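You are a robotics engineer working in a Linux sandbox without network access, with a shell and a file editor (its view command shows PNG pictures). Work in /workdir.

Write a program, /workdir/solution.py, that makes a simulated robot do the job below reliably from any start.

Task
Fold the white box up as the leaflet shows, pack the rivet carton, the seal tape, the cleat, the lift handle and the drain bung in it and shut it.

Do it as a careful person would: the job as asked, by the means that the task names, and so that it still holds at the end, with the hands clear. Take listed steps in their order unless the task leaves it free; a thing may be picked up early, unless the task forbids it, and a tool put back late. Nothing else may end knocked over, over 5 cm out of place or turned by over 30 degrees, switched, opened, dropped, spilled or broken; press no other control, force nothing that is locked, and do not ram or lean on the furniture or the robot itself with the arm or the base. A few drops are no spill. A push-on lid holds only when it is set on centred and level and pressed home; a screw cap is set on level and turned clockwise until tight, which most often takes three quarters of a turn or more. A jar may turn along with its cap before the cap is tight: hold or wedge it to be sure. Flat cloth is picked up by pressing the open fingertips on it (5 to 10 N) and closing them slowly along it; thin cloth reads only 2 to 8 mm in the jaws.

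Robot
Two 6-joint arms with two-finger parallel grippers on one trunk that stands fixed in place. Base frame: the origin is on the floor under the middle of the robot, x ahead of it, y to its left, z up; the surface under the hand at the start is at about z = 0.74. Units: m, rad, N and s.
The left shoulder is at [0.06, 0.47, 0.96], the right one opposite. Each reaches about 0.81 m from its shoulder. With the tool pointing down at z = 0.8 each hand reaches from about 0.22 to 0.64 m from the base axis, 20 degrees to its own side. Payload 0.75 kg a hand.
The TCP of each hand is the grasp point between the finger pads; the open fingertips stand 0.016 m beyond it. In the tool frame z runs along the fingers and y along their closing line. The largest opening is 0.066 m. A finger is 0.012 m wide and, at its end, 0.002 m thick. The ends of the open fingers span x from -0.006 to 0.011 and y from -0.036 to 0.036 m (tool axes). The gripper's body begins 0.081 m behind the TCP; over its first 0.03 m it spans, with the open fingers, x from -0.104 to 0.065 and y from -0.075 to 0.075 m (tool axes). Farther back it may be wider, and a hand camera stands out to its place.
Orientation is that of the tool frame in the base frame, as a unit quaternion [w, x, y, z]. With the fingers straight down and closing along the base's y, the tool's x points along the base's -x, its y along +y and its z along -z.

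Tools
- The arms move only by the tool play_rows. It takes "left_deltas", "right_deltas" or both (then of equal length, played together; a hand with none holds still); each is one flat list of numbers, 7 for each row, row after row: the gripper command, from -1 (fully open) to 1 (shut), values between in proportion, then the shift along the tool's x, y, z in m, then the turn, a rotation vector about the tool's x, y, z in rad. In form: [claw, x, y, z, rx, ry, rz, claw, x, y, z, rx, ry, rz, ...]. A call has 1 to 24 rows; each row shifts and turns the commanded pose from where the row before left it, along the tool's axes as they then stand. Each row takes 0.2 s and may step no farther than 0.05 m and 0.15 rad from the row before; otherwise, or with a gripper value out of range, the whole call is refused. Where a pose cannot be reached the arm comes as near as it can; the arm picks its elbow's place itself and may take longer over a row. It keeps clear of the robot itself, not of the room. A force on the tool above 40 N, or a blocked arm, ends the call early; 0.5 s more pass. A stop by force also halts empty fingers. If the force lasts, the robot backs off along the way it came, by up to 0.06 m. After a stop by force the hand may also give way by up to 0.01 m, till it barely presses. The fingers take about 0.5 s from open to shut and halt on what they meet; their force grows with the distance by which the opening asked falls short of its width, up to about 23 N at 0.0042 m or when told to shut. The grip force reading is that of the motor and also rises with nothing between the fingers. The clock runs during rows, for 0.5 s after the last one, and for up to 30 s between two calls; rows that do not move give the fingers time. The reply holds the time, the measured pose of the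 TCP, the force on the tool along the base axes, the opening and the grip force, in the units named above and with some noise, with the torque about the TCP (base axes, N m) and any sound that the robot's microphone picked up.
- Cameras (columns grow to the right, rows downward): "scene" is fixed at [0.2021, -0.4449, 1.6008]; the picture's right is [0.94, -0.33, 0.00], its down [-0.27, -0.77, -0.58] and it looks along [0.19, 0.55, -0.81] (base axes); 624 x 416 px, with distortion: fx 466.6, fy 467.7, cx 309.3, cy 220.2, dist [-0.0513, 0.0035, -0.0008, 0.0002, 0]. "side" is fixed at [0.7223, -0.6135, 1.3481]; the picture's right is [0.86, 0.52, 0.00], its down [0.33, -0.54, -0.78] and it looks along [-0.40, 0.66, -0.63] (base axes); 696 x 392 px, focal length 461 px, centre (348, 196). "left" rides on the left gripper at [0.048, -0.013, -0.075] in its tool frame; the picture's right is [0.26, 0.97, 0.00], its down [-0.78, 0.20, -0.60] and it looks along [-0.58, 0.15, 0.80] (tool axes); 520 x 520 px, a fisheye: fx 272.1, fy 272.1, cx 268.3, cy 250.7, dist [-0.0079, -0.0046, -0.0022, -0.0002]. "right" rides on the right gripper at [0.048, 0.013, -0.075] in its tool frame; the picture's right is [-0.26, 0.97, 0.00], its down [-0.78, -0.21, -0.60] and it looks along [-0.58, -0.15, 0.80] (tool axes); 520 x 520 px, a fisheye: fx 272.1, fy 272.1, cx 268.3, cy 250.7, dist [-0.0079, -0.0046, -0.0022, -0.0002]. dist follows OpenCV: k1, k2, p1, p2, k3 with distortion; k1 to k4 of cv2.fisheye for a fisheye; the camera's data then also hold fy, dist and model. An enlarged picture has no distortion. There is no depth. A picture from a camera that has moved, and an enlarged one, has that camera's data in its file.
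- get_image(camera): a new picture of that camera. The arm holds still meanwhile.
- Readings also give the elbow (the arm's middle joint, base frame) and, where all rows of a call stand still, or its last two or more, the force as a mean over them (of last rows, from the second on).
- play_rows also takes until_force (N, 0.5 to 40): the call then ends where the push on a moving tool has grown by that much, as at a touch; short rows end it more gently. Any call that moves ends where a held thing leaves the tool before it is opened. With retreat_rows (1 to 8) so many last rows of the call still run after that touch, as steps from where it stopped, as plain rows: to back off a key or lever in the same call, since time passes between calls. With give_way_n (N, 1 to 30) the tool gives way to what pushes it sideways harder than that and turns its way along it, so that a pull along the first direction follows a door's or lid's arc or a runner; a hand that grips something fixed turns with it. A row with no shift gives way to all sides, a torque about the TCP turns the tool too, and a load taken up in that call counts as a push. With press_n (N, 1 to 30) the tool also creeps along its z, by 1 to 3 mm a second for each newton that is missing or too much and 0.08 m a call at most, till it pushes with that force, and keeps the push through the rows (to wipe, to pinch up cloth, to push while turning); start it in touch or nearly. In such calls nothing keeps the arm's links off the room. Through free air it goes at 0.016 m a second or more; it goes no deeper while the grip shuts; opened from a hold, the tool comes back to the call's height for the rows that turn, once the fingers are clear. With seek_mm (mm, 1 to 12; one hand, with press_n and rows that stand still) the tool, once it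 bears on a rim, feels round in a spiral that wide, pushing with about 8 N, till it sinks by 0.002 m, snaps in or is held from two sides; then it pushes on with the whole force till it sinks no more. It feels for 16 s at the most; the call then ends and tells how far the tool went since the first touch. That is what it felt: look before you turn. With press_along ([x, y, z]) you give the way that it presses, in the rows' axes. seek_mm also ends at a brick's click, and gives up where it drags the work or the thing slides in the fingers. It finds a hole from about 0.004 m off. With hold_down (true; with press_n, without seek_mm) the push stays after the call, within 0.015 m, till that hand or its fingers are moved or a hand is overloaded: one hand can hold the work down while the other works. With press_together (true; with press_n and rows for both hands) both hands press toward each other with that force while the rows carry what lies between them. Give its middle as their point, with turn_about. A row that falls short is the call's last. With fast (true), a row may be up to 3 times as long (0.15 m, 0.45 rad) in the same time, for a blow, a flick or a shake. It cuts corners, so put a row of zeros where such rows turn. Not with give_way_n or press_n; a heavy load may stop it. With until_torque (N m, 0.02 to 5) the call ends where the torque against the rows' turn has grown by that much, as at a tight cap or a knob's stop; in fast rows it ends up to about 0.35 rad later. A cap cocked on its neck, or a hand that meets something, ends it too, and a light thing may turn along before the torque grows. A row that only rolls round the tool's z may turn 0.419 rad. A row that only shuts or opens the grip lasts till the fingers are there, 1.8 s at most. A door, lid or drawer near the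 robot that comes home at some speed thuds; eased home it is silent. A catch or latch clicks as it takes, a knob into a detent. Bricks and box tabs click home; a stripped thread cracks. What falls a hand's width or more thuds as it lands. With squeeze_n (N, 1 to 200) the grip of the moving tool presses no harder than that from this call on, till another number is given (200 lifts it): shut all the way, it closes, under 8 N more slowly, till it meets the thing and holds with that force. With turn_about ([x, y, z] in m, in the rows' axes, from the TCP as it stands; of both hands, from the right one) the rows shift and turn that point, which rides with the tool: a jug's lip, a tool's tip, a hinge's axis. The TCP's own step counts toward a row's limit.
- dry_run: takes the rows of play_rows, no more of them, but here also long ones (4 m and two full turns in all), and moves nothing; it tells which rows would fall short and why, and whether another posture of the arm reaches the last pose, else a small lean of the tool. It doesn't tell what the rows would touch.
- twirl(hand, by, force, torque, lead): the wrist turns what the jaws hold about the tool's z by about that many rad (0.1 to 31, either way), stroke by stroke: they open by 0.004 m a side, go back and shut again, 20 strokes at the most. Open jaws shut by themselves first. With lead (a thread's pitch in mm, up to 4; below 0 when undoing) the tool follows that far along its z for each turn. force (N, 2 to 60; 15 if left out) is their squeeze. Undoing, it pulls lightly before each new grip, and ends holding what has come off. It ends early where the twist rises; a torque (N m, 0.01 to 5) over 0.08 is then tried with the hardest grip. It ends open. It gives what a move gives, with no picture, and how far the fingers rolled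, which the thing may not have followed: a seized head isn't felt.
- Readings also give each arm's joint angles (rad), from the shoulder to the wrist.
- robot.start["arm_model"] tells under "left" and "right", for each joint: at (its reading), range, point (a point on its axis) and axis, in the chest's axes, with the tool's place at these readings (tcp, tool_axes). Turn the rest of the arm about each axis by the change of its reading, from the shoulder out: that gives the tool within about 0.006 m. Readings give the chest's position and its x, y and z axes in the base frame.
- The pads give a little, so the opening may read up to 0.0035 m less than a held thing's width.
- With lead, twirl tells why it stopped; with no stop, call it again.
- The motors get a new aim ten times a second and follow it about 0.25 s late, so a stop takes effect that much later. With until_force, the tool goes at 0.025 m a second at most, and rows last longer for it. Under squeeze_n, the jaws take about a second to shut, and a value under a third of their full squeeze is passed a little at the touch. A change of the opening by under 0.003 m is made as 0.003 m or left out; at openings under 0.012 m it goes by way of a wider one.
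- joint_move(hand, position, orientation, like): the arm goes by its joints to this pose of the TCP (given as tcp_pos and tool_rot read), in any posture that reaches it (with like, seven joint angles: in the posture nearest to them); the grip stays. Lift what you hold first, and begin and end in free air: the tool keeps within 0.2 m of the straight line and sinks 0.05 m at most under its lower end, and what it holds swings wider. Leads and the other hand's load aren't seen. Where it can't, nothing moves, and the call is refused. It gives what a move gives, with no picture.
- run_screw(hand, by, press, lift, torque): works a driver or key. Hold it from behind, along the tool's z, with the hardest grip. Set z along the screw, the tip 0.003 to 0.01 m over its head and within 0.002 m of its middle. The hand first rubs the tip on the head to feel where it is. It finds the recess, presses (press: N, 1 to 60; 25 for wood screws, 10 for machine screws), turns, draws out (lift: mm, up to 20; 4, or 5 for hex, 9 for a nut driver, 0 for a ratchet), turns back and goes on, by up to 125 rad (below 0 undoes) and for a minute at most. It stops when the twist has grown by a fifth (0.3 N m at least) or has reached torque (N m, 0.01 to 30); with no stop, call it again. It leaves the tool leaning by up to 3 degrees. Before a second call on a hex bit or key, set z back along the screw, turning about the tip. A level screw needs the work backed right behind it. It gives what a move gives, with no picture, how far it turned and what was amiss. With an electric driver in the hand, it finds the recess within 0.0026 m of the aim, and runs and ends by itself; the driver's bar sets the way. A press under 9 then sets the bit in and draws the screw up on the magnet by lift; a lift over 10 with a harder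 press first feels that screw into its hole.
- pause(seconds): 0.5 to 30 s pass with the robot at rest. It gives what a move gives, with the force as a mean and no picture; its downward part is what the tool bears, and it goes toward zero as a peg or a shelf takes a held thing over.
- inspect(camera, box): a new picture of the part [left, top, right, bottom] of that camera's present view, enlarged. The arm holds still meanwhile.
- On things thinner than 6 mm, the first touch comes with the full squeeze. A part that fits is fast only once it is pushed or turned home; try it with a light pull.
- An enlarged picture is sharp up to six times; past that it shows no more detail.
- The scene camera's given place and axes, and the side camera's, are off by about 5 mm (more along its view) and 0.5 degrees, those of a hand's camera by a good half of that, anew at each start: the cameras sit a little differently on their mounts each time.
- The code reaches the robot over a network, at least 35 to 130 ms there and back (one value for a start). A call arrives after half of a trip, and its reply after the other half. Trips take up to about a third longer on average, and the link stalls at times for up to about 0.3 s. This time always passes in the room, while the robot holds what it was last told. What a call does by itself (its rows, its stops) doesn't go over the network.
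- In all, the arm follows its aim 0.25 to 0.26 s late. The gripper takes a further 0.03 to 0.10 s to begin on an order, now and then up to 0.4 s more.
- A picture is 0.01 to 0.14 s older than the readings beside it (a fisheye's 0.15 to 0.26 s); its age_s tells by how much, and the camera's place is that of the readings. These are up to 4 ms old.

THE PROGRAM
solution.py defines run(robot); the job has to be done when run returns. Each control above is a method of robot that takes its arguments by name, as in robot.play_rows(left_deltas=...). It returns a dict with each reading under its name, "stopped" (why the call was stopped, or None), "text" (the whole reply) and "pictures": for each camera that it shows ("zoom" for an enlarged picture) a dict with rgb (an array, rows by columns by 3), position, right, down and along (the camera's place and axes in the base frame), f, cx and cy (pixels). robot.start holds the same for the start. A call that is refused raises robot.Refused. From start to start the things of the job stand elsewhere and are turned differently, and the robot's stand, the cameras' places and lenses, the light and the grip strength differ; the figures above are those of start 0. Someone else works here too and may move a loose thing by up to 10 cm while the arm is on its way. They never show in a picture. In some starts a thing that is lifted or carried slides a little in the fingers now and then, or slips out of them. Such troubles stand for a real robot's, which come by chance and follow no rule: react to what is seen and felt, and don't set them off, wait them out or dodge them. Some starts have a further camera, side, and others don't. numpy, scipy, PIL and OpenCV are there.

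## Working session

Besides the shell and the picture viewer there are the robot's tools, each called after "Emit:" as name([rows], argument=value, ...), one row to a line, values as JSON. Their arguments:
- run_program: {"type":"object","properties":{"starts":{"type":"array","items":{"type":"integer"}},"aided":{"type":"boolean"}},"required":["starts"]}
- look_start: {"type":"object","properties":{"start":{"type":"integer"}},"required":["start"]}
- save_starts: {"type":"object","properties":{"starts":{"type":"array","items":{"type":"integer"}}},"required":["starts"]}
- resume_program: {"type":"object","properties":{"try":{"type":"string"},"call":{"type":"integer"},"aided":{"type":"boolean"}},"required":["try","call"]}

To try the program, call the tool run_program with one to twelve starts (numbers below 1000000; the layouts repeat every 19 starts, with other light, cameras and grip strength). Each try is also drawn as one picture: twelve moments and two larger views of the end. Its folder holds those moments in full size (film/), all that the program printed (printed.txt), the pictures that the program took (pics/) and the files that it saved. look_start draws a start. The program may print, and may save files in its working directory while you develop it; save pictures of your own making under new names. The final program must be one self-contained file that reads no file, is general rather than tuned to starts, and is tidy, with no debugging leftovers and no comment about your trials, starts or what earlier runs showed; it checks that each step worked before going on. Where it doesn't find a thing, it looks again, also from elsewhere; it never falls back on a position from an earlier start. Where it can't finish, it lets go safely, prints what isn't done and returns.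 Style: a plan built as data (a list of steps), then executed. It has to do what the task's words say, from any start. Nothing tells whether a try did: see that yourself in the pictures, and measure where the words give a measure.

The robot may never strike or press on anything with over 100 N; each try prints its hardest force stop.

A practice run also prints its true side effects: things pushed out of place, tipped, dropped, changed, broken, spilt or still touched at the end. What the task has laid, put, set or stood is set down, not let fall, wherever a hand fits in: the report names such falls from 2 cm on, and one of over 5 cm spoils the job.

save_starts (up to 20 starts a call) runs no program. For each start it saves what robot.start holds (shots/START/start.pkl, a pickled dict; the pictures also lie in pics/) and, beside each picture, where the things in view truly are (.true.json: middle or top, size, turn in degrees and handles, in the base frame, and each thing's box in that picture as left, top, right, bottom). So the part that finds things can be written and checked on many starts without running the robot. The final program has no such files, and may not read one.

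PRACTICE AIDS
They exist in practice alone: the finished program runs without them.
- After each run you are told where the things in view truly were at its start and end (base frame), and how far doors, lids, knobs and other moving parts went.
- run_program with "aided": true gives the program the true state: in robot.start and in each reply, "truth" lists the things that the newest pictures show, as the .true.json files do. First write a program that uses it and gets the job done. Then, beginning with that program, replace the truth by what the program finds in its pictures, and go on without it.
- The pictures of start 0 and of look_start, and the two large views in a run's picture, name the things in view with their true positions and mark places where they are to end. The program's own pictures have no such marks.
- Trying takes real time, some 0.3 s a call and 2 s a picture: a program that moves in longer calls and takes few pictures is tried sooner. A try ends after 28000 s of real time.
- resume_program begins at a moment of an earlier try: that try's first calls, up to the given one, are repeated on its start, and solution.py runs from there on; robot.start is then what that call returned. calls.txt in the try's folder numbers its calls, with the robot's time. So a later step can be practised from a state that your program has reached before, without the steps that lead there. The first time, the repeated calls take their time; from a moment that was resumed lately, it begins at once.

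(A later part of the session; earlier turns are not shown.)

```bash
cd /workdir && awk '{printf "%s:%s:%s ", $1,$2,substr($4,1,4)} NR>330{exit}' runs/161_start429/calls.txt; ls runs/161_start429/pics | grep png | tr '\n' ' ' | cut -c1-2500
```

```text
1:2.2:play 2:2.3:get_ 3:2.5:get_ 4:4.9:play 5:5.0:get_ 6:9.8:play 7:9.9:get_ 8:14.8:play 9:14.9:get_ 10:18.9:play 11:19.1:get_ 12:22.5:play 13:22.6:get_ 14:28.1:play 15:28.2:get_ 16:32.4:play 17:32.5:get_ 18:34.5:play 19:34.6:get_ 20:37.6:play 21:40.9:play 22:41.0:get_ 23:44.4:play 24:44.5:get_ 25:48.4:play 26:48.5:get_ 27:52.7:play 28:52.8:get_ 29:58.3:play 30:60.1:play 31:60.2:get_ 32:62.6:play 33:62.7:get_ 34:68.2:play 35:69.6:play 36:69.7:get_ 37:74.0:play 38:74.0:get_ 39:76.5:play 40:76.6:get_ 41:78.7:play 42:95.2:play 43:97.0:play 44:97.8:play 45:98.6:play 46:103.7:play 47:104.6:play 48:105.4:play 49:106.5:play 50:109.4:play 51:111.6:play 52:113.8:play 53:119.3:play 54:120.3:play 55:125.4:play 56:127.8:play 57:127.9:get_ 58:131.8:play 59:131.8:get_ 60:132.0:insp 61:132.1:get_ 62:132.2:get_ 63:132.3:insp 64:138.1:play 65:138.9:play 66:139.7:play 67:142.2:play 68:143.0:play 69:144.0:play 70:146.6:play 71:148.7:play 72:148.8:insp 73:148.9:get_ 74:149.0:get_ 75:149.1:insp 76:153.1:play 77:153.9:play 78:154.7:play 79:157.4:play 80:158.2:play 81:159.0:play 82:160.1:play 83:162.1:play 84:164.1:play 85:164.2:insp 86:164.3:get_ 87:164.5:get_ 88:164.6:insp 89:168.4:play 90:172.1:play 91:172.9:play 92:173.7:play 93:174.7:play 94:176.5:play 95:178.6:play 96:178.7:insp 97:178.8:get_ 98:178.9:get_ 99:179.0:insp 100:185.9:play 101:191.3:play 102:192.6:play 103:192.7:insp 104:192.8:get_ 105:192.9:insp 106:194.3:play 107:195.3:play 108:196.2:play 109:197.0:play 110:197.8:play 111:198.6:play 112:199.4:play 113:200.4:play 114:201.3:play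 115:202.3:play 116:205.5:play 117:206.3:play 118:208.1:play 119:213.6:play 120:219.0:play 121:220.1:play 122:220.2:insp 123:220.3:get_ 124:220.4:insp 125:227.5:play 126:228.5:play 127:228.6:insp 128:228.8:get_ 129:228.9:insp 130:230.3:play 131:231.3:play 132:232.1:play 133:232.9:play 134:233.8:play 135:234.6:play 136:235.4:play 137:236.2:play 138:237.0:play 139:238.6:play 140:241.6:play 141:243.4:play 142:248.9:play 143:254.4:play 144:255.4:play 145:255.5:insp 146:255.6:get_ 147:255.7:insp 148:258.6:play 149:263.7:play 150:264.7:play 151:265.9:play 152:269.1:play 153:270.3:play 154:271.6:play 155:272.8:play 156:274.0:play 157:275.2:play 158:277.8:paus 159:279.6:play 160:281.5:play 161:281.6:insp 162:281.7:get_ 163:281.8:insp 164:288.1:play 165:289.7:play 166:291.2:play 167:292.6:play 168:294.4:play 169:297.0:play 170:297.1:insp 171:297.3:get_ 172:297.4:insp 173:303.4:play 174:308.6:play 175:308.8:insp 176:308.9:get_ 177:309.0:insp 178:310.6:play 179:311.6:play 180:312.5:play 181:313.3:play 182:314.3:play 183:316.5:play 184:320.3:play 185:322.8:play 186:322.9:get_ 187:326.7:play 188:326.8:get_ 189:326.9:insp 190:327.1:get_ 191:327.2:get_ 192:327.3:insp 193:334.1:play 194:337.6:play 195:337.7:insp 196:337.8:get_ 197:337.9:insp 198:339.4:play 199:341.7:play 200:345.5:play 201:347.9:play 202:348.0:get_ 203:351.9:play 204:352.0:get_ 205:352.1:insp 206:352.2:get_ 207:352.3:get_ 208:352.4:insp 209:359.3:play 210:362.8:play 211:362.9:insp 212:363.0:get_ 213:363.1:insp 214:364.5:play 215:365.6:play 216:366.4:play 217:367.2:play 218:368.0:play 219:368.8:play 220:369.6:play 221:370.6:play 222:371.5:play 223:372.5:play 224:375.5:play 225:377.5:play 226:382.9:play 227:385.2:play 228:385.3:insp 229:385.4:get_ 230:385.5:insp 231:390.0:play 232:391.5:play 233:392.3:play 234:393.1:play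 235:394.5:play 236:396.4:play 237:399.0:play 238:399.1:insp 239:399.2:get_ 240:399.4:insp 241:405.4:play 242:410.9:play 243:411.9:play 244:412.0:insp 245:412.2:get_ 246:412.3:insp 247:413.3:play 248:414.1:play 249:415.3:play 250:416.8:play 251:422.6:play 252:424.1:play 253:425.8:play 254:427.4:play 255:432.9:play 256:434.9:play 257:435.0:insp 258:435.1:get_ 259:435.2:insp 260:441.9:play 261:447.4:play 262:448.6:play 263:448.7:insp 264:448.8:get_ 265:448.9:insp 266:450.4:play 267:451.4:play 268:452.2:play 269:453.1:play 270:453.9:play 271:454.7:play 272:455.5:play 273:456.3:play 274:457.1:play 275:458.1:play 276:461.2:play 277:463.0:play 278:468.4:play 279:470.4:play 280:470.6:insp 281:470.7:get_ 282:470.8:insp 283:474.1:play 284:478.8:play 285:481.0:play 286:481.1:get_ 287:485.0:play 288:485.1:get_ 289:485.2:insp 290:485.3:get_ 291:485.4:get_ 292:485.5:insp 293:492.1:play 294:495.5:play 295:495.6:insp 296:495.8:get_ 297:495.9:insp 298:497.2:play 299:498.3:play 300:499.1:play 301:499.9:play 302:500.7:play 303:501.5:play 304:502.4:play 305:503.4:play 306:504.2:play 307:505.7:play 308:508.8:play 309:510.6:play 310:516.0:play 311:518.0:play 312:518.1:insp 313:518.3:get_ 314:518.4:insp 315:521.0:play 316:526.1:play 317:527.3:play 318:530.5:play 319:531.8:play 320:533.0:play 321:534.2:play 322:536.8:paus 323:538.4:play 324:540.2:play 325:540.3:insp 326:540.5:get_ 327:540.6:insp 328:546.7:play 329:548.5:play 330:549.7:play 331:552.0:play 000_left.png 000_right.png 000_scene.png 000_side.png 002_scene.png 003_side.png 005_left.png 008_left.png 010_left.png 013_left.png 016_left.png 019_left.png 021_left.png 024_left.png 028_right.png 030_right.png 033_right.png 035_right.png 039_right.png 041_right.png 045_right.png 048_right.png 050_right.png 072_left.png 074_right.png 075_zoom.png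 076_right.png 077_left.png 078_zoom.png 089_zoom.png 090_right.png 091_left.png 092_zoom.png 104_zoom.png 105_right.png 106_left.png 107_zoom.png 116_zoom.png 117_right.png 118_left.png 119_zoom.png 124_zoom.png 125_left.png 126_zoom.png 146_zoom.png 147_left.png 148_zoom.png 151_zoom.png 152_left.png 153_zoom.png 171_zoom.png 172_left.png 173_zoom.png 189_zoom.png 190_left.png 191_zoom.png 199_zoom.png 200_left.png 201_zoom.png 205_zoom.png 206_left.png 207_zoom.png 216_left.png 219_right.png 220_zoom.png 221_right.png 222_left.png 223_zoom.png 226_zoom.png 227_left.png 228_zoom.png 234_left.png 236_right.png 237_zoom.png 238_right.png 239_left.png 240_zoom.png 243_zoom.png 244_left.png 245_zoom.png 262_zoom.png 263_left.png 264_zoom.png 272_zoom.png 273_left.png 274_zoom.png 279_zoom.png 280_left.png 281_zoom.png 293_zoom.png 294_left.png 295_zoom.png 299_zoom.png 300_left.png 301_zoom.png 317_zoom.png 318_left.png 319_zoom.png 324_left.png 326_right.png 327_zoom.png 328_right.png 329_left.png 330_zoom.png 333_zoom.png 334_left.png 335_zoom.png 351_zoom.png 352_left.png 353_zoom.png 365_zoom.png 366_left.png 367_zoom.png 379_zoom.png 380_left.png 381_zoom.png 390_zoom.png 391_left.png 392_zoom.png 401_zoom.png 402_left.png 403_zoom.png 414_zoom.png 415_left.png 416_zoom.png 430_zoom.png 431_left.png 432_zoom.png 439_zoom.png 440_left.png 441_zoom.png 453_zoom.png 454_left.png 455_zoom.png 460_zoom.png 461_left.png 462_zoom.png 470_zoom.png 471_left.png 472_zoom.png 476_zoom.png 477_left.png 478_zoom.png 497_zoom.png 498_right.png 499_zoom.png 507_zoom.png 508_right.png 509_zoom.png 517_zoom.png 518_left.png 519_zoom.png 527_zoom.png 528_left.png 529_zoom.png 532_zoom.png 533_left.png 534_zoom.png 541_zoom.png 542_left.png 543_zoom.png 546_zoom.png 547_left.png 548_zoom.png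 556_zoom.png 557_left.png 558_zoom.png 568_zoom.png 569_left.png 570_zoom.png 574_zoom.png 575_right.png 576_zoom.png 581_zoom.png 582_left.png 583_zoom.png 590_zoom.png 591_left.png 592_zoom.png 595_zoom.png 596_left.png 597_zoom.png 607_zoom.png 608_left.png 609_zoom.png 611_zoom.png 612_left.png 613_zoom.png 620_zoom.png 621_left.png 622_
```

```bash
cd /workdir && P=runs/161_start429/pics; cat dev/mont.py; python3 dev/mont.py 6 290 $(for n in 075 089 104 116 124 146 151 171 189 199 205 220 226 237 243 262 272 279 293 299 317 327 333 351; do echo $P/${n}_zoom.png; done)
```

```text
import sys,cv2,numpy as np,os
def mont(ims,cols,h=400,out='pics/a.png',names=None):
    o=[]
    for k,i in enumerate(ims):
        n=None
        if isinstance(i,str): n=os.path.basename(i)[:-4]; i=cv2.imread(i)
        if names: n=names[k]
        i=cv2.resize(i,(int(round(i.shape[1]*h/i.shape[0])),h),interpolation=cv2.INTER_AREA if h<i.shape[0] else cv2.INTER_CUBIC)
        if n: cv2.putText(i,n,(4,16),0,0.5,(0,0,0),3); cv2.putText(i,n,(4,16),0,0.5,(0,255,255),1)
        o.append(i)
    rows=[np.hstack(o[k:k+cols]) for k in range(0,len(o),cols)]
    W=max(r.shape[1] for r in rows)
    cv2.imwrite(out,np.vstack([np.pad(r,((0,0),(0,W-r.shape[1]),(0,0))) for r in rows]))
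if __name__=='__main__': mont(sys.argv[3:],int(sys.argv[1]),int(sys.argv[2]))
```

View /workdir/pics/a.png

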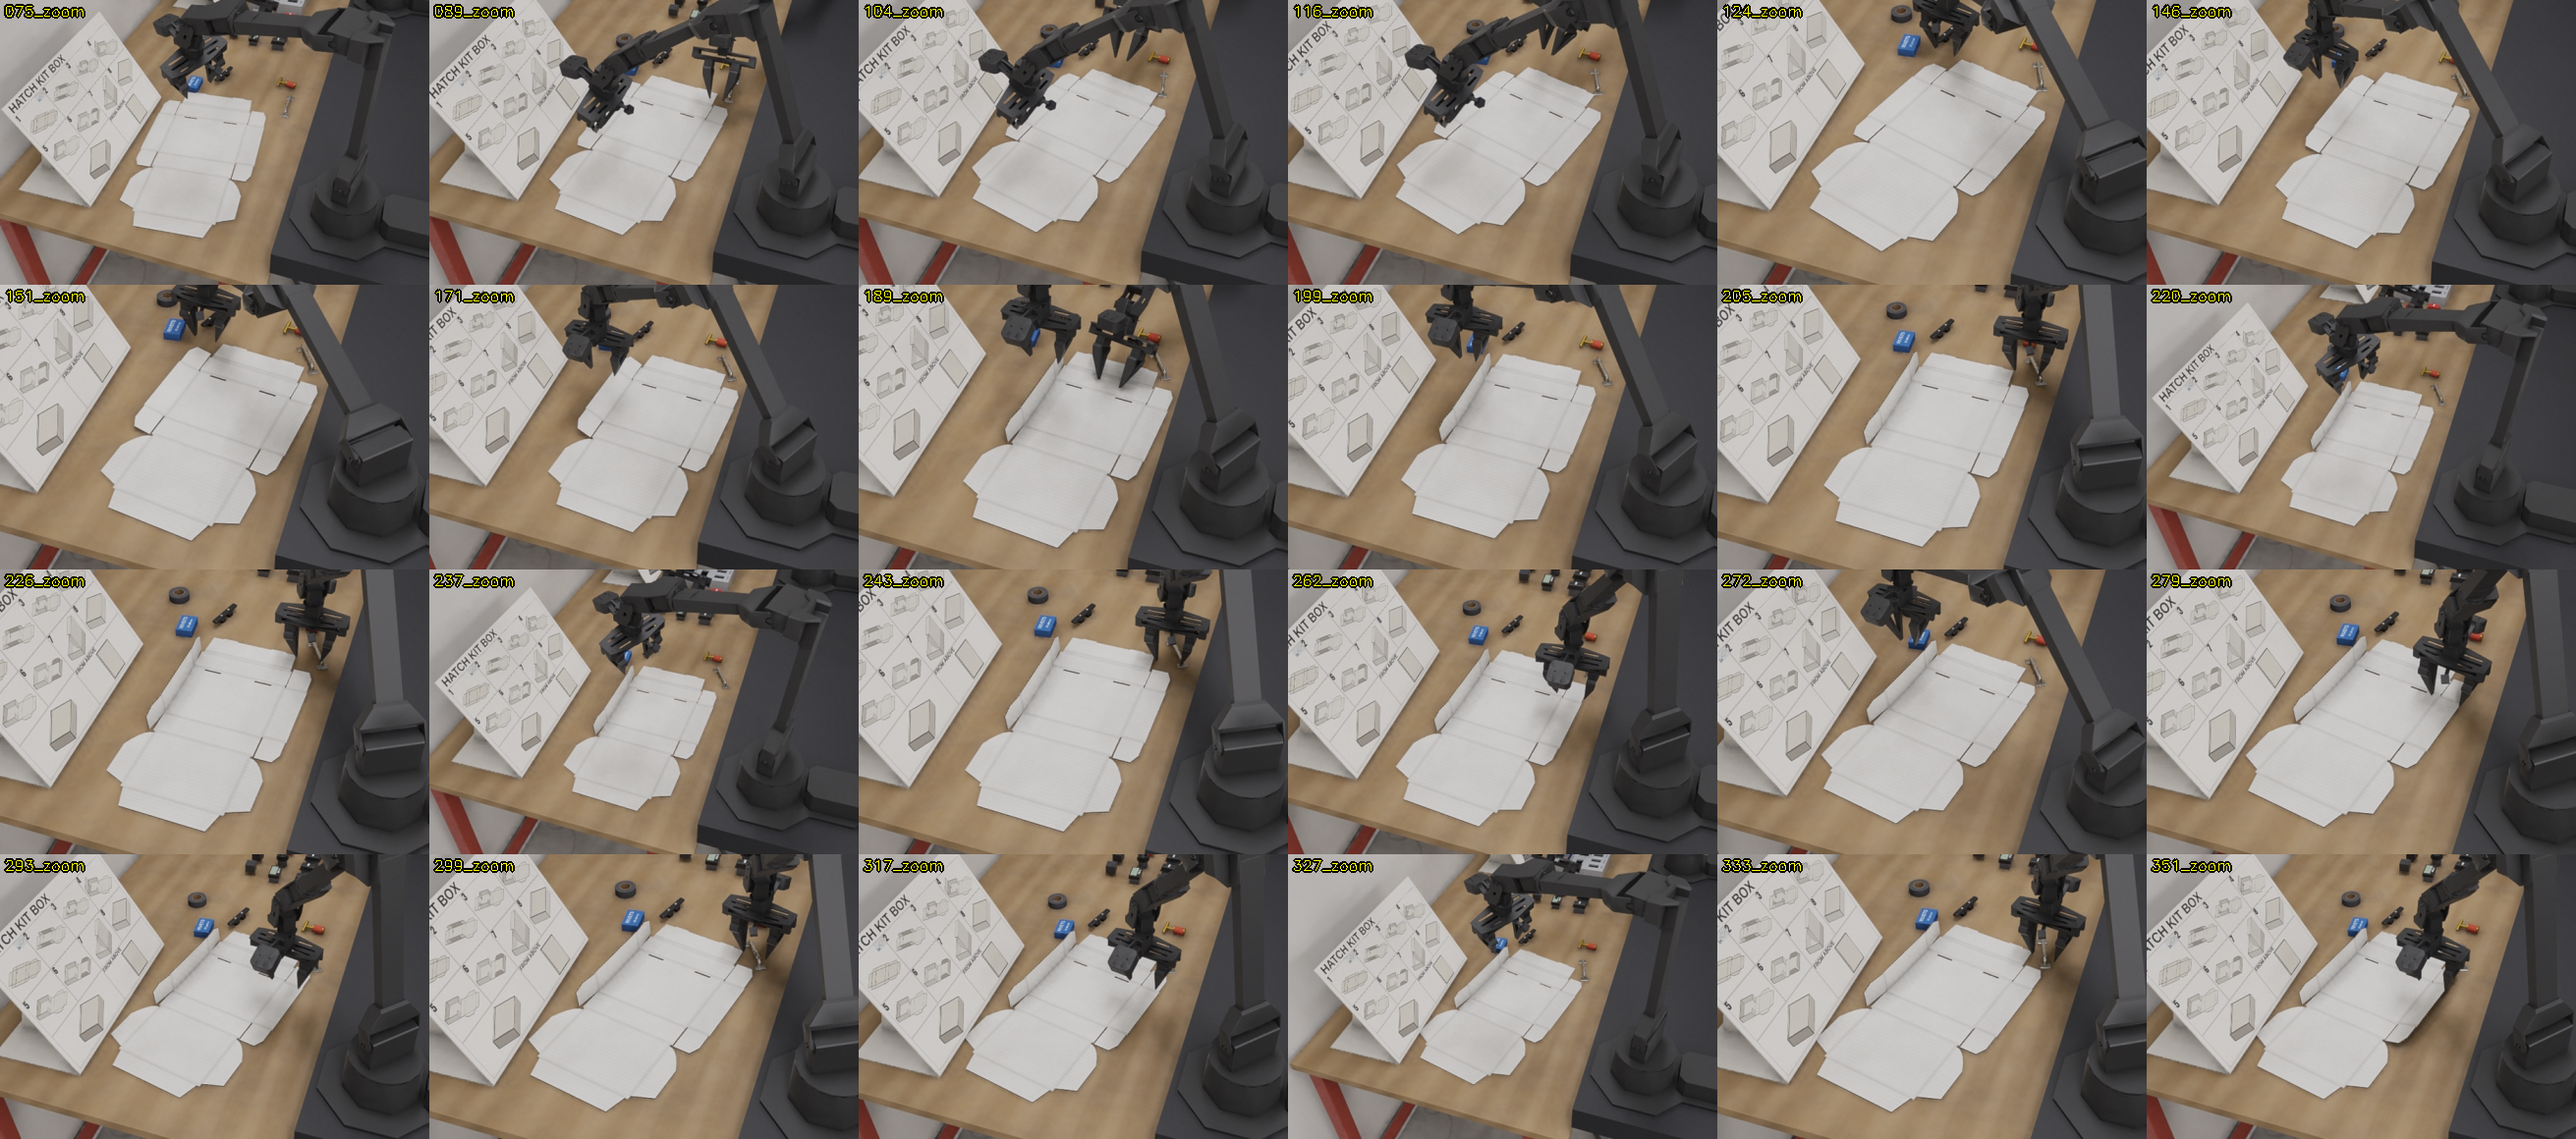

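```bash
cd /workdir && sed -n 1,283p dev/job.py
```

```text
# ---------------------------------------------------------------- the job
PARK = {"left": Goal([0.26, 0.42, 1.05], DOWN, OPEN), "right": Goal([0.27, -0.40, 1.03], DOWN, OPEN)}
ROLLED = {"front": 90, "top": 81, "inner": 99}
# Where the hands look from: place, lean, its heading, the camera's side. First round the blank, then over the table.
ROUND_BLANK = {
    "left": [((0, 0.10, 0.20), 0, 0, 180), ((0, 0.12, 0.15), 30, -60, 110), ((0.04, 0.04, 0.14), 30, 20, 120),
             ((0, 0, 0.14), 10, -45, 60), ((-0.05, 0.04, 0.14), 30, -140, 100), ((0, -0.02, 0.18), 10, 120, 220)],
    "right": [((0, -0.24, 0.20), 5, 90, 230), ((0, -0.16, 0.14), 35, 70, 270), ((0.05, -0.20, 0.13), 35, 10, 240),
              ((0, -0.12, 0.13), 50, 70, 150), ((-0.05, -0.18, 0.13), 35, 140, 300), ((0, -0.24, 0.12), 10, 60, 280)]}
OVER_TABLE = {
    "left": [((0.33, 0.04, 0.17), 0, 0, 150), ((0.46, 0.08, 0.17), 10, -45, 140)],
    "right": [((0.47, -0.08, 0.17), 15, 45, 100), ((0.55, -0.20, 0.17), 10, 30, 190), ((0.35, -0.22, 0.17), 0, 0, 180)]}


class Job:
    def __init__(self, robot):
        self.rig, self.box, self.taken_at, self.attempt = Rig(robot), None, {}, 0
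        self.things = {entry[0]: Thing(*entry) for entry in THINGS}

    # ------------------------------------------------------------ looking
    def tour(self, hand, stations, origin=(0, 0)):
        views = []
        for place, tilt, heading, side in stations:
            goal = Goal(np.add([*origin, TABLE], place), aim(lean(tilt, heading), x=level(side)), OPEN)
            self.rig.move(speed=0.2, rest=2, **{hand: self.rig.way(hand, self.rig.goal[hand], goal)})
            views.append(self.rig.look(hand))
            self.rig.learn_trim(hand)
        return views

    def survey(self):
        """Find the blank, calibrate arms and cameras on it, and find what else is on the table."""
        rig = self.rig
        rig.move(speed=0.2, **PARK)
        fixed, own = [rig.look(name) for name in rig.lenses if name not in HANDS], []
        rough = find_blank(fixed + [View(rig.robot.start["pictures"]["left"], "left")], [0.4, 0.1], 0.3,
                           np.radians(np.arange(-180, 180, 5)))[1]
        for h, farthest in zip(HANDS, (0.25, 0.16)):
            origin = np.clip(rough.t[:2, 3], (0.34, 0.05), (0.40, farthest))
            views = self.tour(h, ROUND_BLANK[h], origin) + self.tour(h, OVER_TABLE[h])
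            rig.cal.mount[h] = find_mount(views, rig.cal.mount[h])
            rig.move(speed=0.2, **{h: PARK[h]})
            own += views
        box, used = rig.cal.add(fixed + own, rough)
        require(min(map(used.count, HANDS)) >= 3, "the blank was not seen well")
        for view in own:
            rig.place(view)
        self.box, overhead = box, Overhead(own)
        self.note_things(overhead)
        rig.ground.survey(overhead, box, self.loose_things())
        for thing in self.things.values():
            if thing.t is None and self.follow_up(thing, overhead):
                rig.ground.survey(overhead, box, self.loose_things())

    def loose_things(self, but=None):
        return [t for t in self.things.values() if t.t is not None and t is not but]

    def note_things(self, overhead):
        for thing in self.things.values():
            score, t = thing.find(overhead, *WITHIN_REACH)
            if score > thing.sure:
                thing.t = t
            note_thing(thing, score, t)

    def pictures(self, hands, margin):
        balls = box_balls(self.box)[:, :3]
        middle = (balls.min(0) + balls.max(0)) / 2
        radius = np.linalg.norm(balls - middle, axis=1).max() + margin
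        return [self.rig.look(name) if name in HANDS else self.rig.look(name, middle, radius)
                for name in self.rig.lenses if name in hands or name not in HANDS]

    def watch(self, *hands, shift=0.012, loose=None):
        """Fit the box to new pictures from the fixed cameras and these hands; gives the pictures."""
        box, views = self.box.copy(), self.pictures(hands, shift)
        matched, sought = locate(box, views, shift, loose or {})
        compare(box, views, matched, sought, loose)
        require(matched.sum() > max(60, 0.3 * sought.sum()), "the box is not seen where it should be")
        self.box = box
        return views

    def find_box(self, creases):
        """Look for the box with both hands, from one side after another. A wing that was not yet turned cannot be square."""
        loose = {name: (-30 if "ear" in name else -4, min(self.box[name] + 55, 100) if "wing" in name else 100)
                 for name in creases}
        for heading in (0, 50, -50):
            x, y = np.clip(self.box.t[:2, 3], (0.3, 0.05), (0.42, 0.3))
            self.tour("left", [((x, y + 0.1, 0.25), 15, -60, 150 + heading)])
            self.tour("right", [((x, y - 0.22, 0.2), 30, 70, 250 + heading)])
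            with contextlib.suppress(Trouble):
                return self.watch(*HANDS, shift=0.13, loose=loose)
        raise Trouble("the box was not found")

    # ------------------------------------------------------------ small moves
    def local(self, hand):
        """The fingertips in the box's axes (mm)."""
        return (self.rig.tip(hand)[:3, 3] - [*self.box.t[:2, 3], TABLE]) @ rz(self.box.yaw) * 1000

    def go(self, hand, goal, above=0.0):
        """Travel to a place in free air; the other hand gives way if it is idle."""
        rig, other = self.rig, self.rig.goal[OTHER[hand]]
        if other.gap > 0.02 and not other.push.any() and rig.rooms(**rig.goal | {hand: goal})["the other arm"] < 0.02:
            rig.travel(OTHER[hand], PARK[OTHER[hand]], box_balls(self.box))
        rig.travel(hand, goal.but(UP * above, push=(0, 0, 0)), box_balls(self.box))

    def go_alone(self, hand, goal):
        self.park(OTHER[hand])
        self.go(hand, goal)

    def park(self, *hands):
        for h in hands or HANDS:
            if np.linalg.norm(self.rig.goal[h].p - PARK[h].p) > 0.01:
                self.go(h, PARK[h])

    def press(self, **goals):
        for h, goal in goals.items():
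            self.go(h, goal, 0.012)
            self.rig.settle(h, 0.002, tries=2)
        self.rig.move(speed=0.04, **goals)

    def hold(self, goal):
        if np.linalg.norm(goal.p - self.rig.goal["right"].p) > 0.012:
            self.press(right=goal)

    def lift(self, *hands, by=0.05):
        self.rig.move(rest=1, **{h: [self.rig.here(h), self.rig.here(h).but(UP * by)] for h in hands})

    def take(self, hand, goal, gap, thick=BOARD):
        """Come in with open jaws and shut them on board of that thickness."""
        self.rig.move(speed=0.07, **{hand: goal.but(gap=gap)})
        require(np.linalg.norm(self.rig.miss(hand)) < 0.009, "the fingers met something")
        self.rig.settle(hand, 0.002, tries=2)
        self.rig.move(rest=2, **{hand: goal})
        require(0.3 * thick < self.rig.gap(hand) < thick + 0.003, "the fingers missed the board")

    def let_go(self, hand, gap, back=0.04):
        rig = self.rig
        here = rig.here(hand).but(gap=gap)
        rig.move(rest=1, **{hand: [here] * 3 + [rig.past_deck(hand, backed(here, k * back)) for k in (0.5, 1)]})

    def hold_tray(self):
        if np.linalg.norm(wall_grip(self.box).p - self.rig.goal["right"].p) > 0.02:
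            self.go("right", backed(wall_grip(self.box), 0.055, 0.04))
            self.watch("right")
            self.take("right", wall_grip(self.box), 0.04, 3 * BOARD)
            self.rig.move(right=self.rig.goal["right"].but(push=-4 * UP))

    def leave_tray(self):
        if np.linalg.norm(wall_grip(self.box).p - self.rig.goal["right"].p) < 0.02:
            self.let_go("right", 0.03, 0.06)

    # ------------------------------------------------------------ making room
    def best_place(self, paths, things, rising, needed, wanted=0.006):
        """The merit of the place for the box, near where it lies, that leaves most room, and the box at that place."""
        rig, now = self.rig, np.array([*self.box.t[:2, 3], self.box.yaw])
        states = [self.box] + [self.box.copy({rising: angle}) for angle in (20, 40) if rising]
        shape = np.unique(np.vstack([box_balls(box.put(0, 0, 0), 0.015) for box in states]), axis=0)

        def merit(p, least):
            cost, balls = 0.012 * np.linalg.norm((p - now) * [1, 1, 0.15]), shape.copy()
            balls[:, :2] = shape[:, :2] @ rz(p[2])[:2, :2].T + p[:2]
            clear = min(rig.ground.room(balls), off_deck(balls))
            room = wanted if p is now else min(wanted, clear - 0.003, 5 * clear)
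            if rising:
                room = min(room, off_deck(balls) - 0.009)
            for thing in things:
                room = min(room, 0.2 * (cdist(balls[:, :2], thing.t[None, :2, 3]).min() - 0.06))
            for path in paths(self.box.put(*p)) if room - cost > least else ():
                room = min(room, rig.room(**path)) if room - cost > least else room
            return room - cost

        stay = merit(now, -1)
        best = max(stay + 0.002, needed), now
        if stay < 0.001:
            grid = list(itertools.product(np.arange(0.30, 0.47, 0.03), np.arange(0.06, 0.31, 0.04), (-0.4, -0.2, 0, 0.2)))
            steps = np.array(list(itertools.product((-1, 0, 1), repeat=3))) * [0.01, 0.014, 0.07]
            for k in range(3):
                for p in best[1] + steps / k if k else np.array(grid):
                    best = max(best, (merit(p, best[0]), p), key=first)
            note_place(stay, best, paths)
        return best[0], self.box.put(*best[1])

    def clear_place(self, paths, rising, merit):
        """Move a thing to pack aside, if it keeps the box from a place of more merit; tells whether there was one."""
        self.rig.ground.mark([])
        better, place = self.best_place(paths, (), rising, -1)
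        thing = next((t for t in self.loose_things() if better > merit + 0.003 and off_box(place, t, t.t) < 0.005), None)
        if thing:
            self.carry(thing, lambda packer: packer.aside(place))
        self.rig.ground.mark(self.loose_things())
        return bool(thing)

    def make_room(self, paths, things=(), rising=None, needed=-1):
        """Bring the box to where there is room for the hands' paths, for taking these things and for a rising panel."""
        for attempt in range(7):
            merit, place = self.best_place(paths, things, rising, needed)
            if rising and merit < -0.007 and self.clear_place(paths, rising, merit):
                continue
            step = difference(place.t, self.box.t)
            length = np.linalg.norm(step * [1, 1, 1, 0, 0, 0.15])
            if length < 0.008:
                return
            way = [self.box.put(*(self.box.t[:2, 3] + k * step[:2]), self.box.yaw + k * step[5]) for k in np.linspace(0, 1, 6)]
            sides = [s for s in SIDES if self.box[SIDES[s]] > 75]
            self.leave_tray()
            self.drag(way, sides) if sides else self.slide(way, length, 5 + 1.5 * attempt)

    def slide(self, way, length, force):
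        """Slide the flat blank with both hands pressing on it, as far as they have room; it follows them only in part."""
        rig = self.rig
        for count, front in ((6, (-155, -100)), (4, (-155, -100)), (3, (-155, -100, -40))):
            pads = {h: rig.roomiest({h: pad_path(way[:count], h, u, v, tilt, skew)} for v in vs for skew in (0, -20, 20)
                                    for tilt in (20, 32, 44) for u in (0, -60, 70))[h]
                    for h, vs in zip(HANDS, ((150, 40), front))}
            if rig.room(**pads) > -0.002:
                break
        self.press(**{h: pads[h][0] for h in HANDS})
        for h in HANDS:
            rig.learn_fingers(h)
        print("   fingers", *[round(rig.cal.fingers[h][2, 3] * 1000, 1) for h in HANDS])
        drag = {h: force * unit(pads[h][-1].p - pads[h][0].p) for h in HANDS}
        rig.move(speed=0.14, **{h: [g.but(push=g.push + drag[h]) for g in pads[h][1:]] for h in HANDS})
        self.box = way[count // 2]
        self.lift(*HANDS, by=0.08)
        self.watch(*HANDS, shift=0.025 + 0.55 * length)

    def drag(self, way, sides):
        """Move the box by one of its upright sides."""
        self.park("right")
        paths = ([side_grip(box, s, tilt).but(gap=0.034) for box in way] for tilt in (0, 20) for s in sides)
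        path = self.rig.roomiest({"left": [backed(p[0], 0.05)] + p + [backed(p[-1], 0.05)]} for p in paths)["left"]
        self.go("left", path[0])
        self.take("left", path[1].but(gap=0), 0.034)
        self.rig.move(left=[g.but(UP * 0.001, gap=0) for g in path[1:-1]])
        self.box = way[-1]
        self.let_go("left", 0.034, 0.09)
        self.watch("left", shift=0.025)

    # ------------------------------------------------------------ folding
    def fold_side(self, s):
        name = SIDES[s]
        for roll_up, below in ((self.pinch_ear, 14), (self.span_side, 3), (self.pinch_ear, 14)):
            if self.box[name] < below:
                roll_up(s)
                self.box[name] = 20
                self.go("left", side_push(self.box, s, 20, 20), 0.05)
                self.watch("left", shift=0.045, loose={name: (0, 40)})
        require(self.box[name] >= 14, "the side did not come off the table")
        if self.box[name] < 82:
            self.raise_side(s)

    def pinch_ear(self, s):
        """Roll the flat side up by its front ear, pinched by its edges."""
        rig = self.rig
        self.make_room(lambda box: [{"left": [ear_pinch(box, s, 105, -166, 50, 0)] + ear_roll(box, s, (25, 48))},
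                                    side_hands(box, s)], rising=SIDES[s])
        self.go_alone("left", ear_pinch(self.box, s, 105, -166, 50, 0).but(UP * 0.014))
        self.watch("left")
        box, slit = self.box, (102.3, 103.4, 101.2)[self.attempt % 3]
        rig.move(speed=0.03, left=ear_pinch(box, s, 105, -164, 50, 0))
        rig.creep("left", [ear_pinch(box, s, slit, v, 50, 0) for v in (-158, -153, -149, -145, -141, -136, -130)])
        rig.move(speed=0.03, left=ear_pinch(box, s, slit, -129.5, 50))
        rig.move(rest=1, left=ear_pinch(box, s, 104).but(gap=0.028))
        rig.move(speed=0.06, rest=3, left=ear_roll(box, s, [5], 8) + ear_roll(box, s, (12, 24, 36, 48), 17))
        show("roll", "left"), peek(r=0, cams=["left"])
        rig.move(speed=0.06, rest=1, left=ear_roll(box, s, [38], 10) + ear_roll(box, s, [28])
                 + [ear_roll(box, s, [22])[0].but(gap=0.048)])

    def span_side(self, s):
        """Roll the flat side up between the fingertips. The inner one holds by friction, so the squeeze begins gently."""
        rig = self.rig
        self.make_room(lambda box: [{"left": [side_span(box, s, 60, a) for a in (0, 25, 46)]}, side_hands(box, s)],
                       rising=SIDES[s])
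        self.go_alone("left", side_span(self.box, s, 60).but(UP * 0.017))
        self.watch("left")
        rig.move(left=side_span(self.box, s, 60).but(UP * 0.007))
        rig.settle("left", tries=3)
        for gap, squeeze, force, angles in ((60, 200, 3, [0]), (50, 200, 3, [0, 0]), (50, 200, 22, [0]), (36, 7, 22, [0, 0]),
                                            (36, 7, 25 + 3 * s, [12]), (36, 13, 25 + 3 * s, [13, 20, 27, 34, 41])):
            rig.move(speed=0.04, squeeze=squeeze, left=[side_span(self.box, s, gap, a, force) for a in angles])
            show(f"span {angles[-1]} {rig.reply['left_gripper_force']}", "left")
        rig.move(rest=1, left=[side_span(self.box, s, 46, 28, 5), side_span(self.box, s, 58, 24)])
```

```bash
cd /workdir && cat dev/rig.py
```

```text
# ---------------------------------------------------------------- moving the soft arms
TIP = pose([0.003, 0.0, 0.016], np.eye(3))
FRICTION = np.array([0.005, 0.0125, 0.007, 0.0015, 0.001, 0.0045])
COMPLIANCE = 1 / np.array([250.0, 265.0, 227.0, 40.0, 40.0, 20.0])
OPEN = 0.066


def sag(hand, q):
    """How far the arm's own weight pulls each joint from its aim."""
    t, p, a = chain(hand, q)
    upper, fore, along, across = (np.cross(v, -UP) @ a.T for v in (p[2] - p[1], p[3] - p[2], t[:3, 2], t[:3, 0]))
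    outer = fore + 0.06 * along
    return np.array([0, 42.6 * upper[1] + 38.1 * outer[1], 26.6 * outer[2], 11.6 * along[3] - 2.1 * across[3],
                     8.8 * along[4] - 0.9 * across[4], 0]) / 1000


def aim(z, y=None, x=None):
    """Tool axes with the fingers along z and the closing line (or the camera's side) towards y (or x)."""
    z = unit(z)
    x = unit(np.cross(y, z)) if x is None else unit(x - z * (z @ x))
    return np.column_stack([x, np.cross(z, x), z])


class Goal:
    """Where the fingertips are to be, how far open, and with what force they push on the work."""

    def __init__(self, p, r, gap=None, push=(0, 0, 0)):
        self.p, self.r, self.gap, self.push = np.array(p, float), np.array(r), gap, np.array(push, float)

    def but(self, by=(0, 0, 0), **new):
        return Goal(**{"p": self.p + by, "r": self.r, "gap": self.gap, "push": self.push, **new})

    def towards(self, other, s):
        return Goal(self.p + s * (other.p - self.p), self.r @ rotm(s * rotv(self.r.T @ other.r)),
                    self.gap + s * (other.gap - self.gap), self.push + s * (other.push - self.push))


class Trouble(Exception):
    """A step did not work."""


def require(condition, otherwise):
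    if not condition:
        raise Trouble(otherwise)


class Rig:
    """The robot with its calibration: takes true fingertip goals, gives true poses and pictures."""

    def __init__(self, robot):
        self.robot, self.reply = robot, robot.start
        self.cal, self.ground = Calibration(robot.start), Ground()
        self.lenses = {name: Camera(pic) for name, pic in robot.start["pictures"].items()}
        self.aims, self.goal, self.slide = {}, {}, {}
        self.clicks, self.lost_at = 0, None
        self.trim = {h: np.zeros(3) for h in HANDS}
        for h in HANDS:
            q = self.joints(h)
            self.aims[h], self.goal[h], self.slide[h] = fk(h, q - sag(h, q)), self.here(h), np.zeros(6)
            if np.linalg.norm(rotv(DOWN @ self.aims[h][:3, :3])) < 0.03:
                self.aims[h][:3, :3] = DOWN

    def joints(self, hand):
        return ik(hand, read_pose(self.reply, hand))

    def tip(self, hand):
        return self.cal.tool(hand, self.joints(hand)) @ TIP

    def gap(self, hand):
        return self.reply[hand + "_grip_width"]

    def here(self, hand):
        t = self.tip(hand)
        return Goal(t[:3, 3], t[:3, :3], self.goal[hand].gap if hand in self.goal else self.gap(hand))

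    def miss(self, hand):
        return self.goal[hand].p - self.tip(hand)[:3, 3]

    def joints_for(self, hand, goal):
        return self.cal.joints(hand, pose(goal.p, goal.r) @ inv(TIP))

    def rooms(self, **goals):
        arms = {h: (self.joints_for(h, g), OPEN if g.gap is None else g.gap) for h, g in goals.items()}
        out = rooms(self.ground, arms)
        for h, goal in goals.items():
            if out[h + " joints"] < -0.015:
                out[h + " joints"] -= np.linalg.norm((self.cal.tool(h, arms[h][0]) @ TIP)[:3, 3] - goal.p)
        return out

    def room(self, **paths):
        """The least spare room while the hands go through these goals together."""
        paths = {h: p if isinstance(p, list) else [p] for h, p in paths.items()}
        for h, path in paths.items():
            if np.abs(np.diff([self.joints_for(h, g) for g in path], axis=0)).max(initial=0) > 3:
                return -0.05
        return min(min(self.rooms(**{h: p[min(k, len(p) - 1)] for h, p in paths.items()}).values())
                   for k in range(max(map(len, paths.values()))))

    def row(self, hand, goal, last_q):
        """One row towards a goal, allowing for the joints' sag, friction and give."""
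        q = self.joints_for(hand, goal.but(self.trim[hand]))
        self.slide[hand] = np.clip(self.slide[hand] + (q - last_q) / 0.003, -1, 1)
        load = COMPLIANCE * (goal.push @ jacobian(hand, q)[:3])
        step = inv(self.aims[hand]) @ fk(hand, q - sag(hand, q) + FRICTION * self.slide[hand] + load)
        shift, turn = step[:3, 3], rotv(step[:3, :3])
        shift, turn = shift / max(1, np.linalg.norm(shift) / 0.049), turn / max(1, np.linalg.norm(turn) / 0.149)
        self.aims[hand] = self.aims[hand] @ pose(shift, rotm(turn))
        return [float(np.clip(1 - 2 * goal.gap / OPEN, -1, 1)), *shift.tolist(), *turn.tolist()], q

    def move(self, speed=0.1, rest=0, trims=None, squeeze=200, **paths):
        """Lead the hands through their goals together."""
        todo = self.stations({h: p if isinstance(p, list) else [p] for h, p in paths.items()}, speed)
        todo += todo[-1:] * rest
        q = {h: self.joints_for(h, self.goal[h].but(self.trim[h])) for h in paths}
        for h in paths:
            angles = np.array([q[h]] + [self.joints_for(h, station[h]) for station in todo])
            if np.abs(np.diff(angles, axis=0)).max() > 2:
                raise Trouble(f"the {h} wrist cannot turn that far")
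        self.guard(todo)
        self.trim.update(trims or {})
        while todo:
            rows, done = {h + "_deltas": [] for h in paths}, min(len(todo), 24)
            for station, h in itertools.product(todo[:done], paths):
                row, q[h] = self.row(h, station[h], q[h])
                rows[h + "_deltas"] += row
            self.reply = self.robot.play_rows(squeeze_n=squeeze, **rows)
            self.clicks += self.reply["text"].count("click")
            stop = self.reply["stopped"] or "out of reach" in self.reply["text"] and "a hand could not reach"
            if stop:
                self.aims = {h: fk(h, self.joints(h) - sag(h, self.joints(h))) for h in HANDS}
                self.goal.update({h: self.here(h) for h in paths})
                if "left the tool" not in stop:
                    raise Trouble(stop)
                self.lost_at = self.goal[next(iter(paths))].p
                done = int(re.search(r"row (\d+)|$", stop).group(1) or done)
            self.goal.update(todo[done - 1])
            todo = todo[done:]

    def past_deck(self, hand, goal):
        """The goal, moved ahead as far as it takes to clear the robot's deck."""
        return goal.but([max(-self.rooms(**{hand: goal})[hand + " deck"], 0), 0, 0])

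    def way(self, hand, a, b):
        """Goals from a to b along which the joints turn evenly, and the height changes evenly."""
        qa, qb = self.joints_for(hand, a), self.joints_for(hand, b)
        n = 1 + int(max(np.linalg.norm(b.p - a.p) / 0.033, np.linalg.norm((qb - qa)[3:]) / 0.12))
        tips = [self.cal.tool(hand, qa + (qb - qa) * k / n) @ TIP for k in range(1, n)]
        return [Goal([*t[:2, 3], z], t[:3, :3], b.gap) for t, z in zip(tips, np.linspace(a.p[2], b.p[2], n + 1)[1:])] + [b]

    def detour(self, hand, a, b):
        """The way for a hand with a load, bowed towards the robot till both clear what stands on the table."""
        way, load = self.way(hand, a, b), np.array([[*rz(k * np.pi / 6) @ [0.06, 0, -0.015], 0] for k in range(12)])

        def bowed(by):
            return [self.past_deck(hand, g.but([-by * np.sin(np.pi * k / len(way)), 0, 0])) for k, g in enumerate(way[:-1], 1)]

        def cost(by):
            return 0.02 * by - sum(min(0, self.room(**{hand: g}), self.ground.room(load + [*g.p, 0])) for g in bowed(by))

        return bowed(min(np.linspace(0, 0.5, 8) * np.linalg.norm(b.p - a.p), key=cost)) + [b]

    def travel(self, hand, goal, clear, below=0.0, squeeze=200):
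        """Go up, over what is in the way (the balls clear, by below more) and down to a goal in free air."""
        start, other = self.goal[hand].but(push=(0, 0, 0)), OTHER[hand]
        best = (-1, None)
        for height in TABLE + below + np.array([0.05, 0.09, 0.13, 0.18, 0.24]):
            a, b = (self.past_deck(hand, g.but(UP * max(height - g.p[2], 0))) for g in (start, goal))
            way = self.way(hand, a, b)
            room = min(self.room(**{hand: way[::2], other: self.goal[other]}), min(
                min(apart(body(hand, self.joints_for(hand, g), OPEN), clear) - 0.025, g.p[2] - TABLE - 0.03) - below
                for g in way[::2]))
            if room > best[0] + 0.002:
                best = room, [a] + way + [goal]
            if room > 0.004:
                break
        self.move(speed=0.2, rest=1, squeeze=squeeze, **{hand: best[1]})
        self.learn_trim(hand)

    def settle(self, hand, within=0.001, axes=(1, 1, 1), tries=4, squeeze=200):
        """Trim the aim till the free fingertips are at their goal."""
        for _ in range(tries):
            miss = self.miss(hand) * axes
            if np.linalg.norm(miss) < within:
                return
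            self.move(trims={hand: np.clip(self.trim[hand] + 0.7 * miss, -0.02, 0.02)}, squeeze=squeeze,
                      **{hand: self.goal[hand]})

    def learn_trim(self, hand):
        self.trim[hand] = self.trim[hand] + 0.4 * self.miss(hand)

    def learn_fingers(self, hand):
        """The fingertips rest on a surface of known height: that tells how long the fingers truly are."""
        if self.reply[hand + "_ft_force"][2] > 5:
            self.cal.fingers[hand][2, 3] += np.clip(self.miss(hand)[2], -0.004, 0.002) / self.goal[hand].r[2, 2]

    def creep(self, hand, goals):
        """Go through goals in a row, trimming the aim at each, while the joints keep sliding one way."""
        for k, goal in enumerate(goals):
            self.move(speed=0.03, trims={hand: self.trim[hand] + 0.5 * (k > 0) * self.miss(hand)}, **{hand: goal})

    def look(self, name, at=None, radius=None):
        """A calibrated picture, enlarged to a ball round a point if one is given."""
        q, lens = self.joints(name) if name in HANDS else None, self.lenses[name]
        t = self.cal.camera(name, q, lens.t)
        if at is None:
            pic = self.robot.get_image(camera=name)["pictures"][name]
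        else:
            size = np.array(lens.rgb.shape[1::-1])
            u = np.clip(lens.lens((at - t[:3, 3]) @ t[:3, :3]), 10, size - 10)
            k = lens.f[0] * radius / np.linalg.norm(at - t[:3, 3])
            part = np.r_[np.maximum(u - k, 0), np.minimum(u + k, size)]
            pic = self.robot.inspect(camera=name, box=[int(v) for v in part])["pictures"]["zoom"]
        return self.place(View(pic, name, q))

    def place(self, view):
        view.t, view.mount = self.cal.camera(view.name, view.q, self.lenses[view.name].t), self.cal.mount.get(view.name)
        return view

    def roomiest(self, options, enough=0.005):
        """The first of the options (paths by hand) that has room enough, else the one with most."""
        best = (-1, None)
        for paths in options:
            best = max(best, (self.room(**paths), paths), key=first)
            if best[0] > enough:
                break
        return best[1]

    def wait(self, seconds):
        for _ in range(int(np.ceil(seconds / 30))):
            self.reply = self.robot.pause(seconds=max(float(seconds / np.ceil(seconds / 30)), 0.5))

    def stations(self, paths, speed):
        """The hands' goals row by row; a hand whose list is shorter waits at its last."""
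        out = [{h: self.goal[h] for h in paths}]
        for k in range(max(map(len, paths.values()))):
            ends = {h: path[min(k, len(path) - 1)] for h, path in paths.items()}
            legs = {h: (out[-1][h], g.but(gap=out[-1][h].gap if g.gap is None else g.gap)) for h, g in ends.items()}
            n = int(np.ceil(max(max(np.linalg.norm(b.p - a.p) / (0.2 * speed), np.linalg.norm(b.push - a.push) / 6,
                                    np.linalg.norm(rotv(a.r.T @ b.r)) / 0.13, 1) for a, b in legs.values())))
            out += [{h: a.towards(b, j / n) for h, (a, b) in legs.items()} for j in range(1, n + 1)]
        return out[1:]

    def guard(self, stations):
        """Refuse a move that would lead into the table, the deck or the other arm."""
        now = self.rooms(**self.goal)
        for station in stations[::-2]:
            for kind, room in self.rooms(**self.goal | station).items():
                if room < min(TOUCHING.get(kind.split()[-1], -1), now[kind] - 0.002):
                    raise Trouble(f"no room ({kind})")
```

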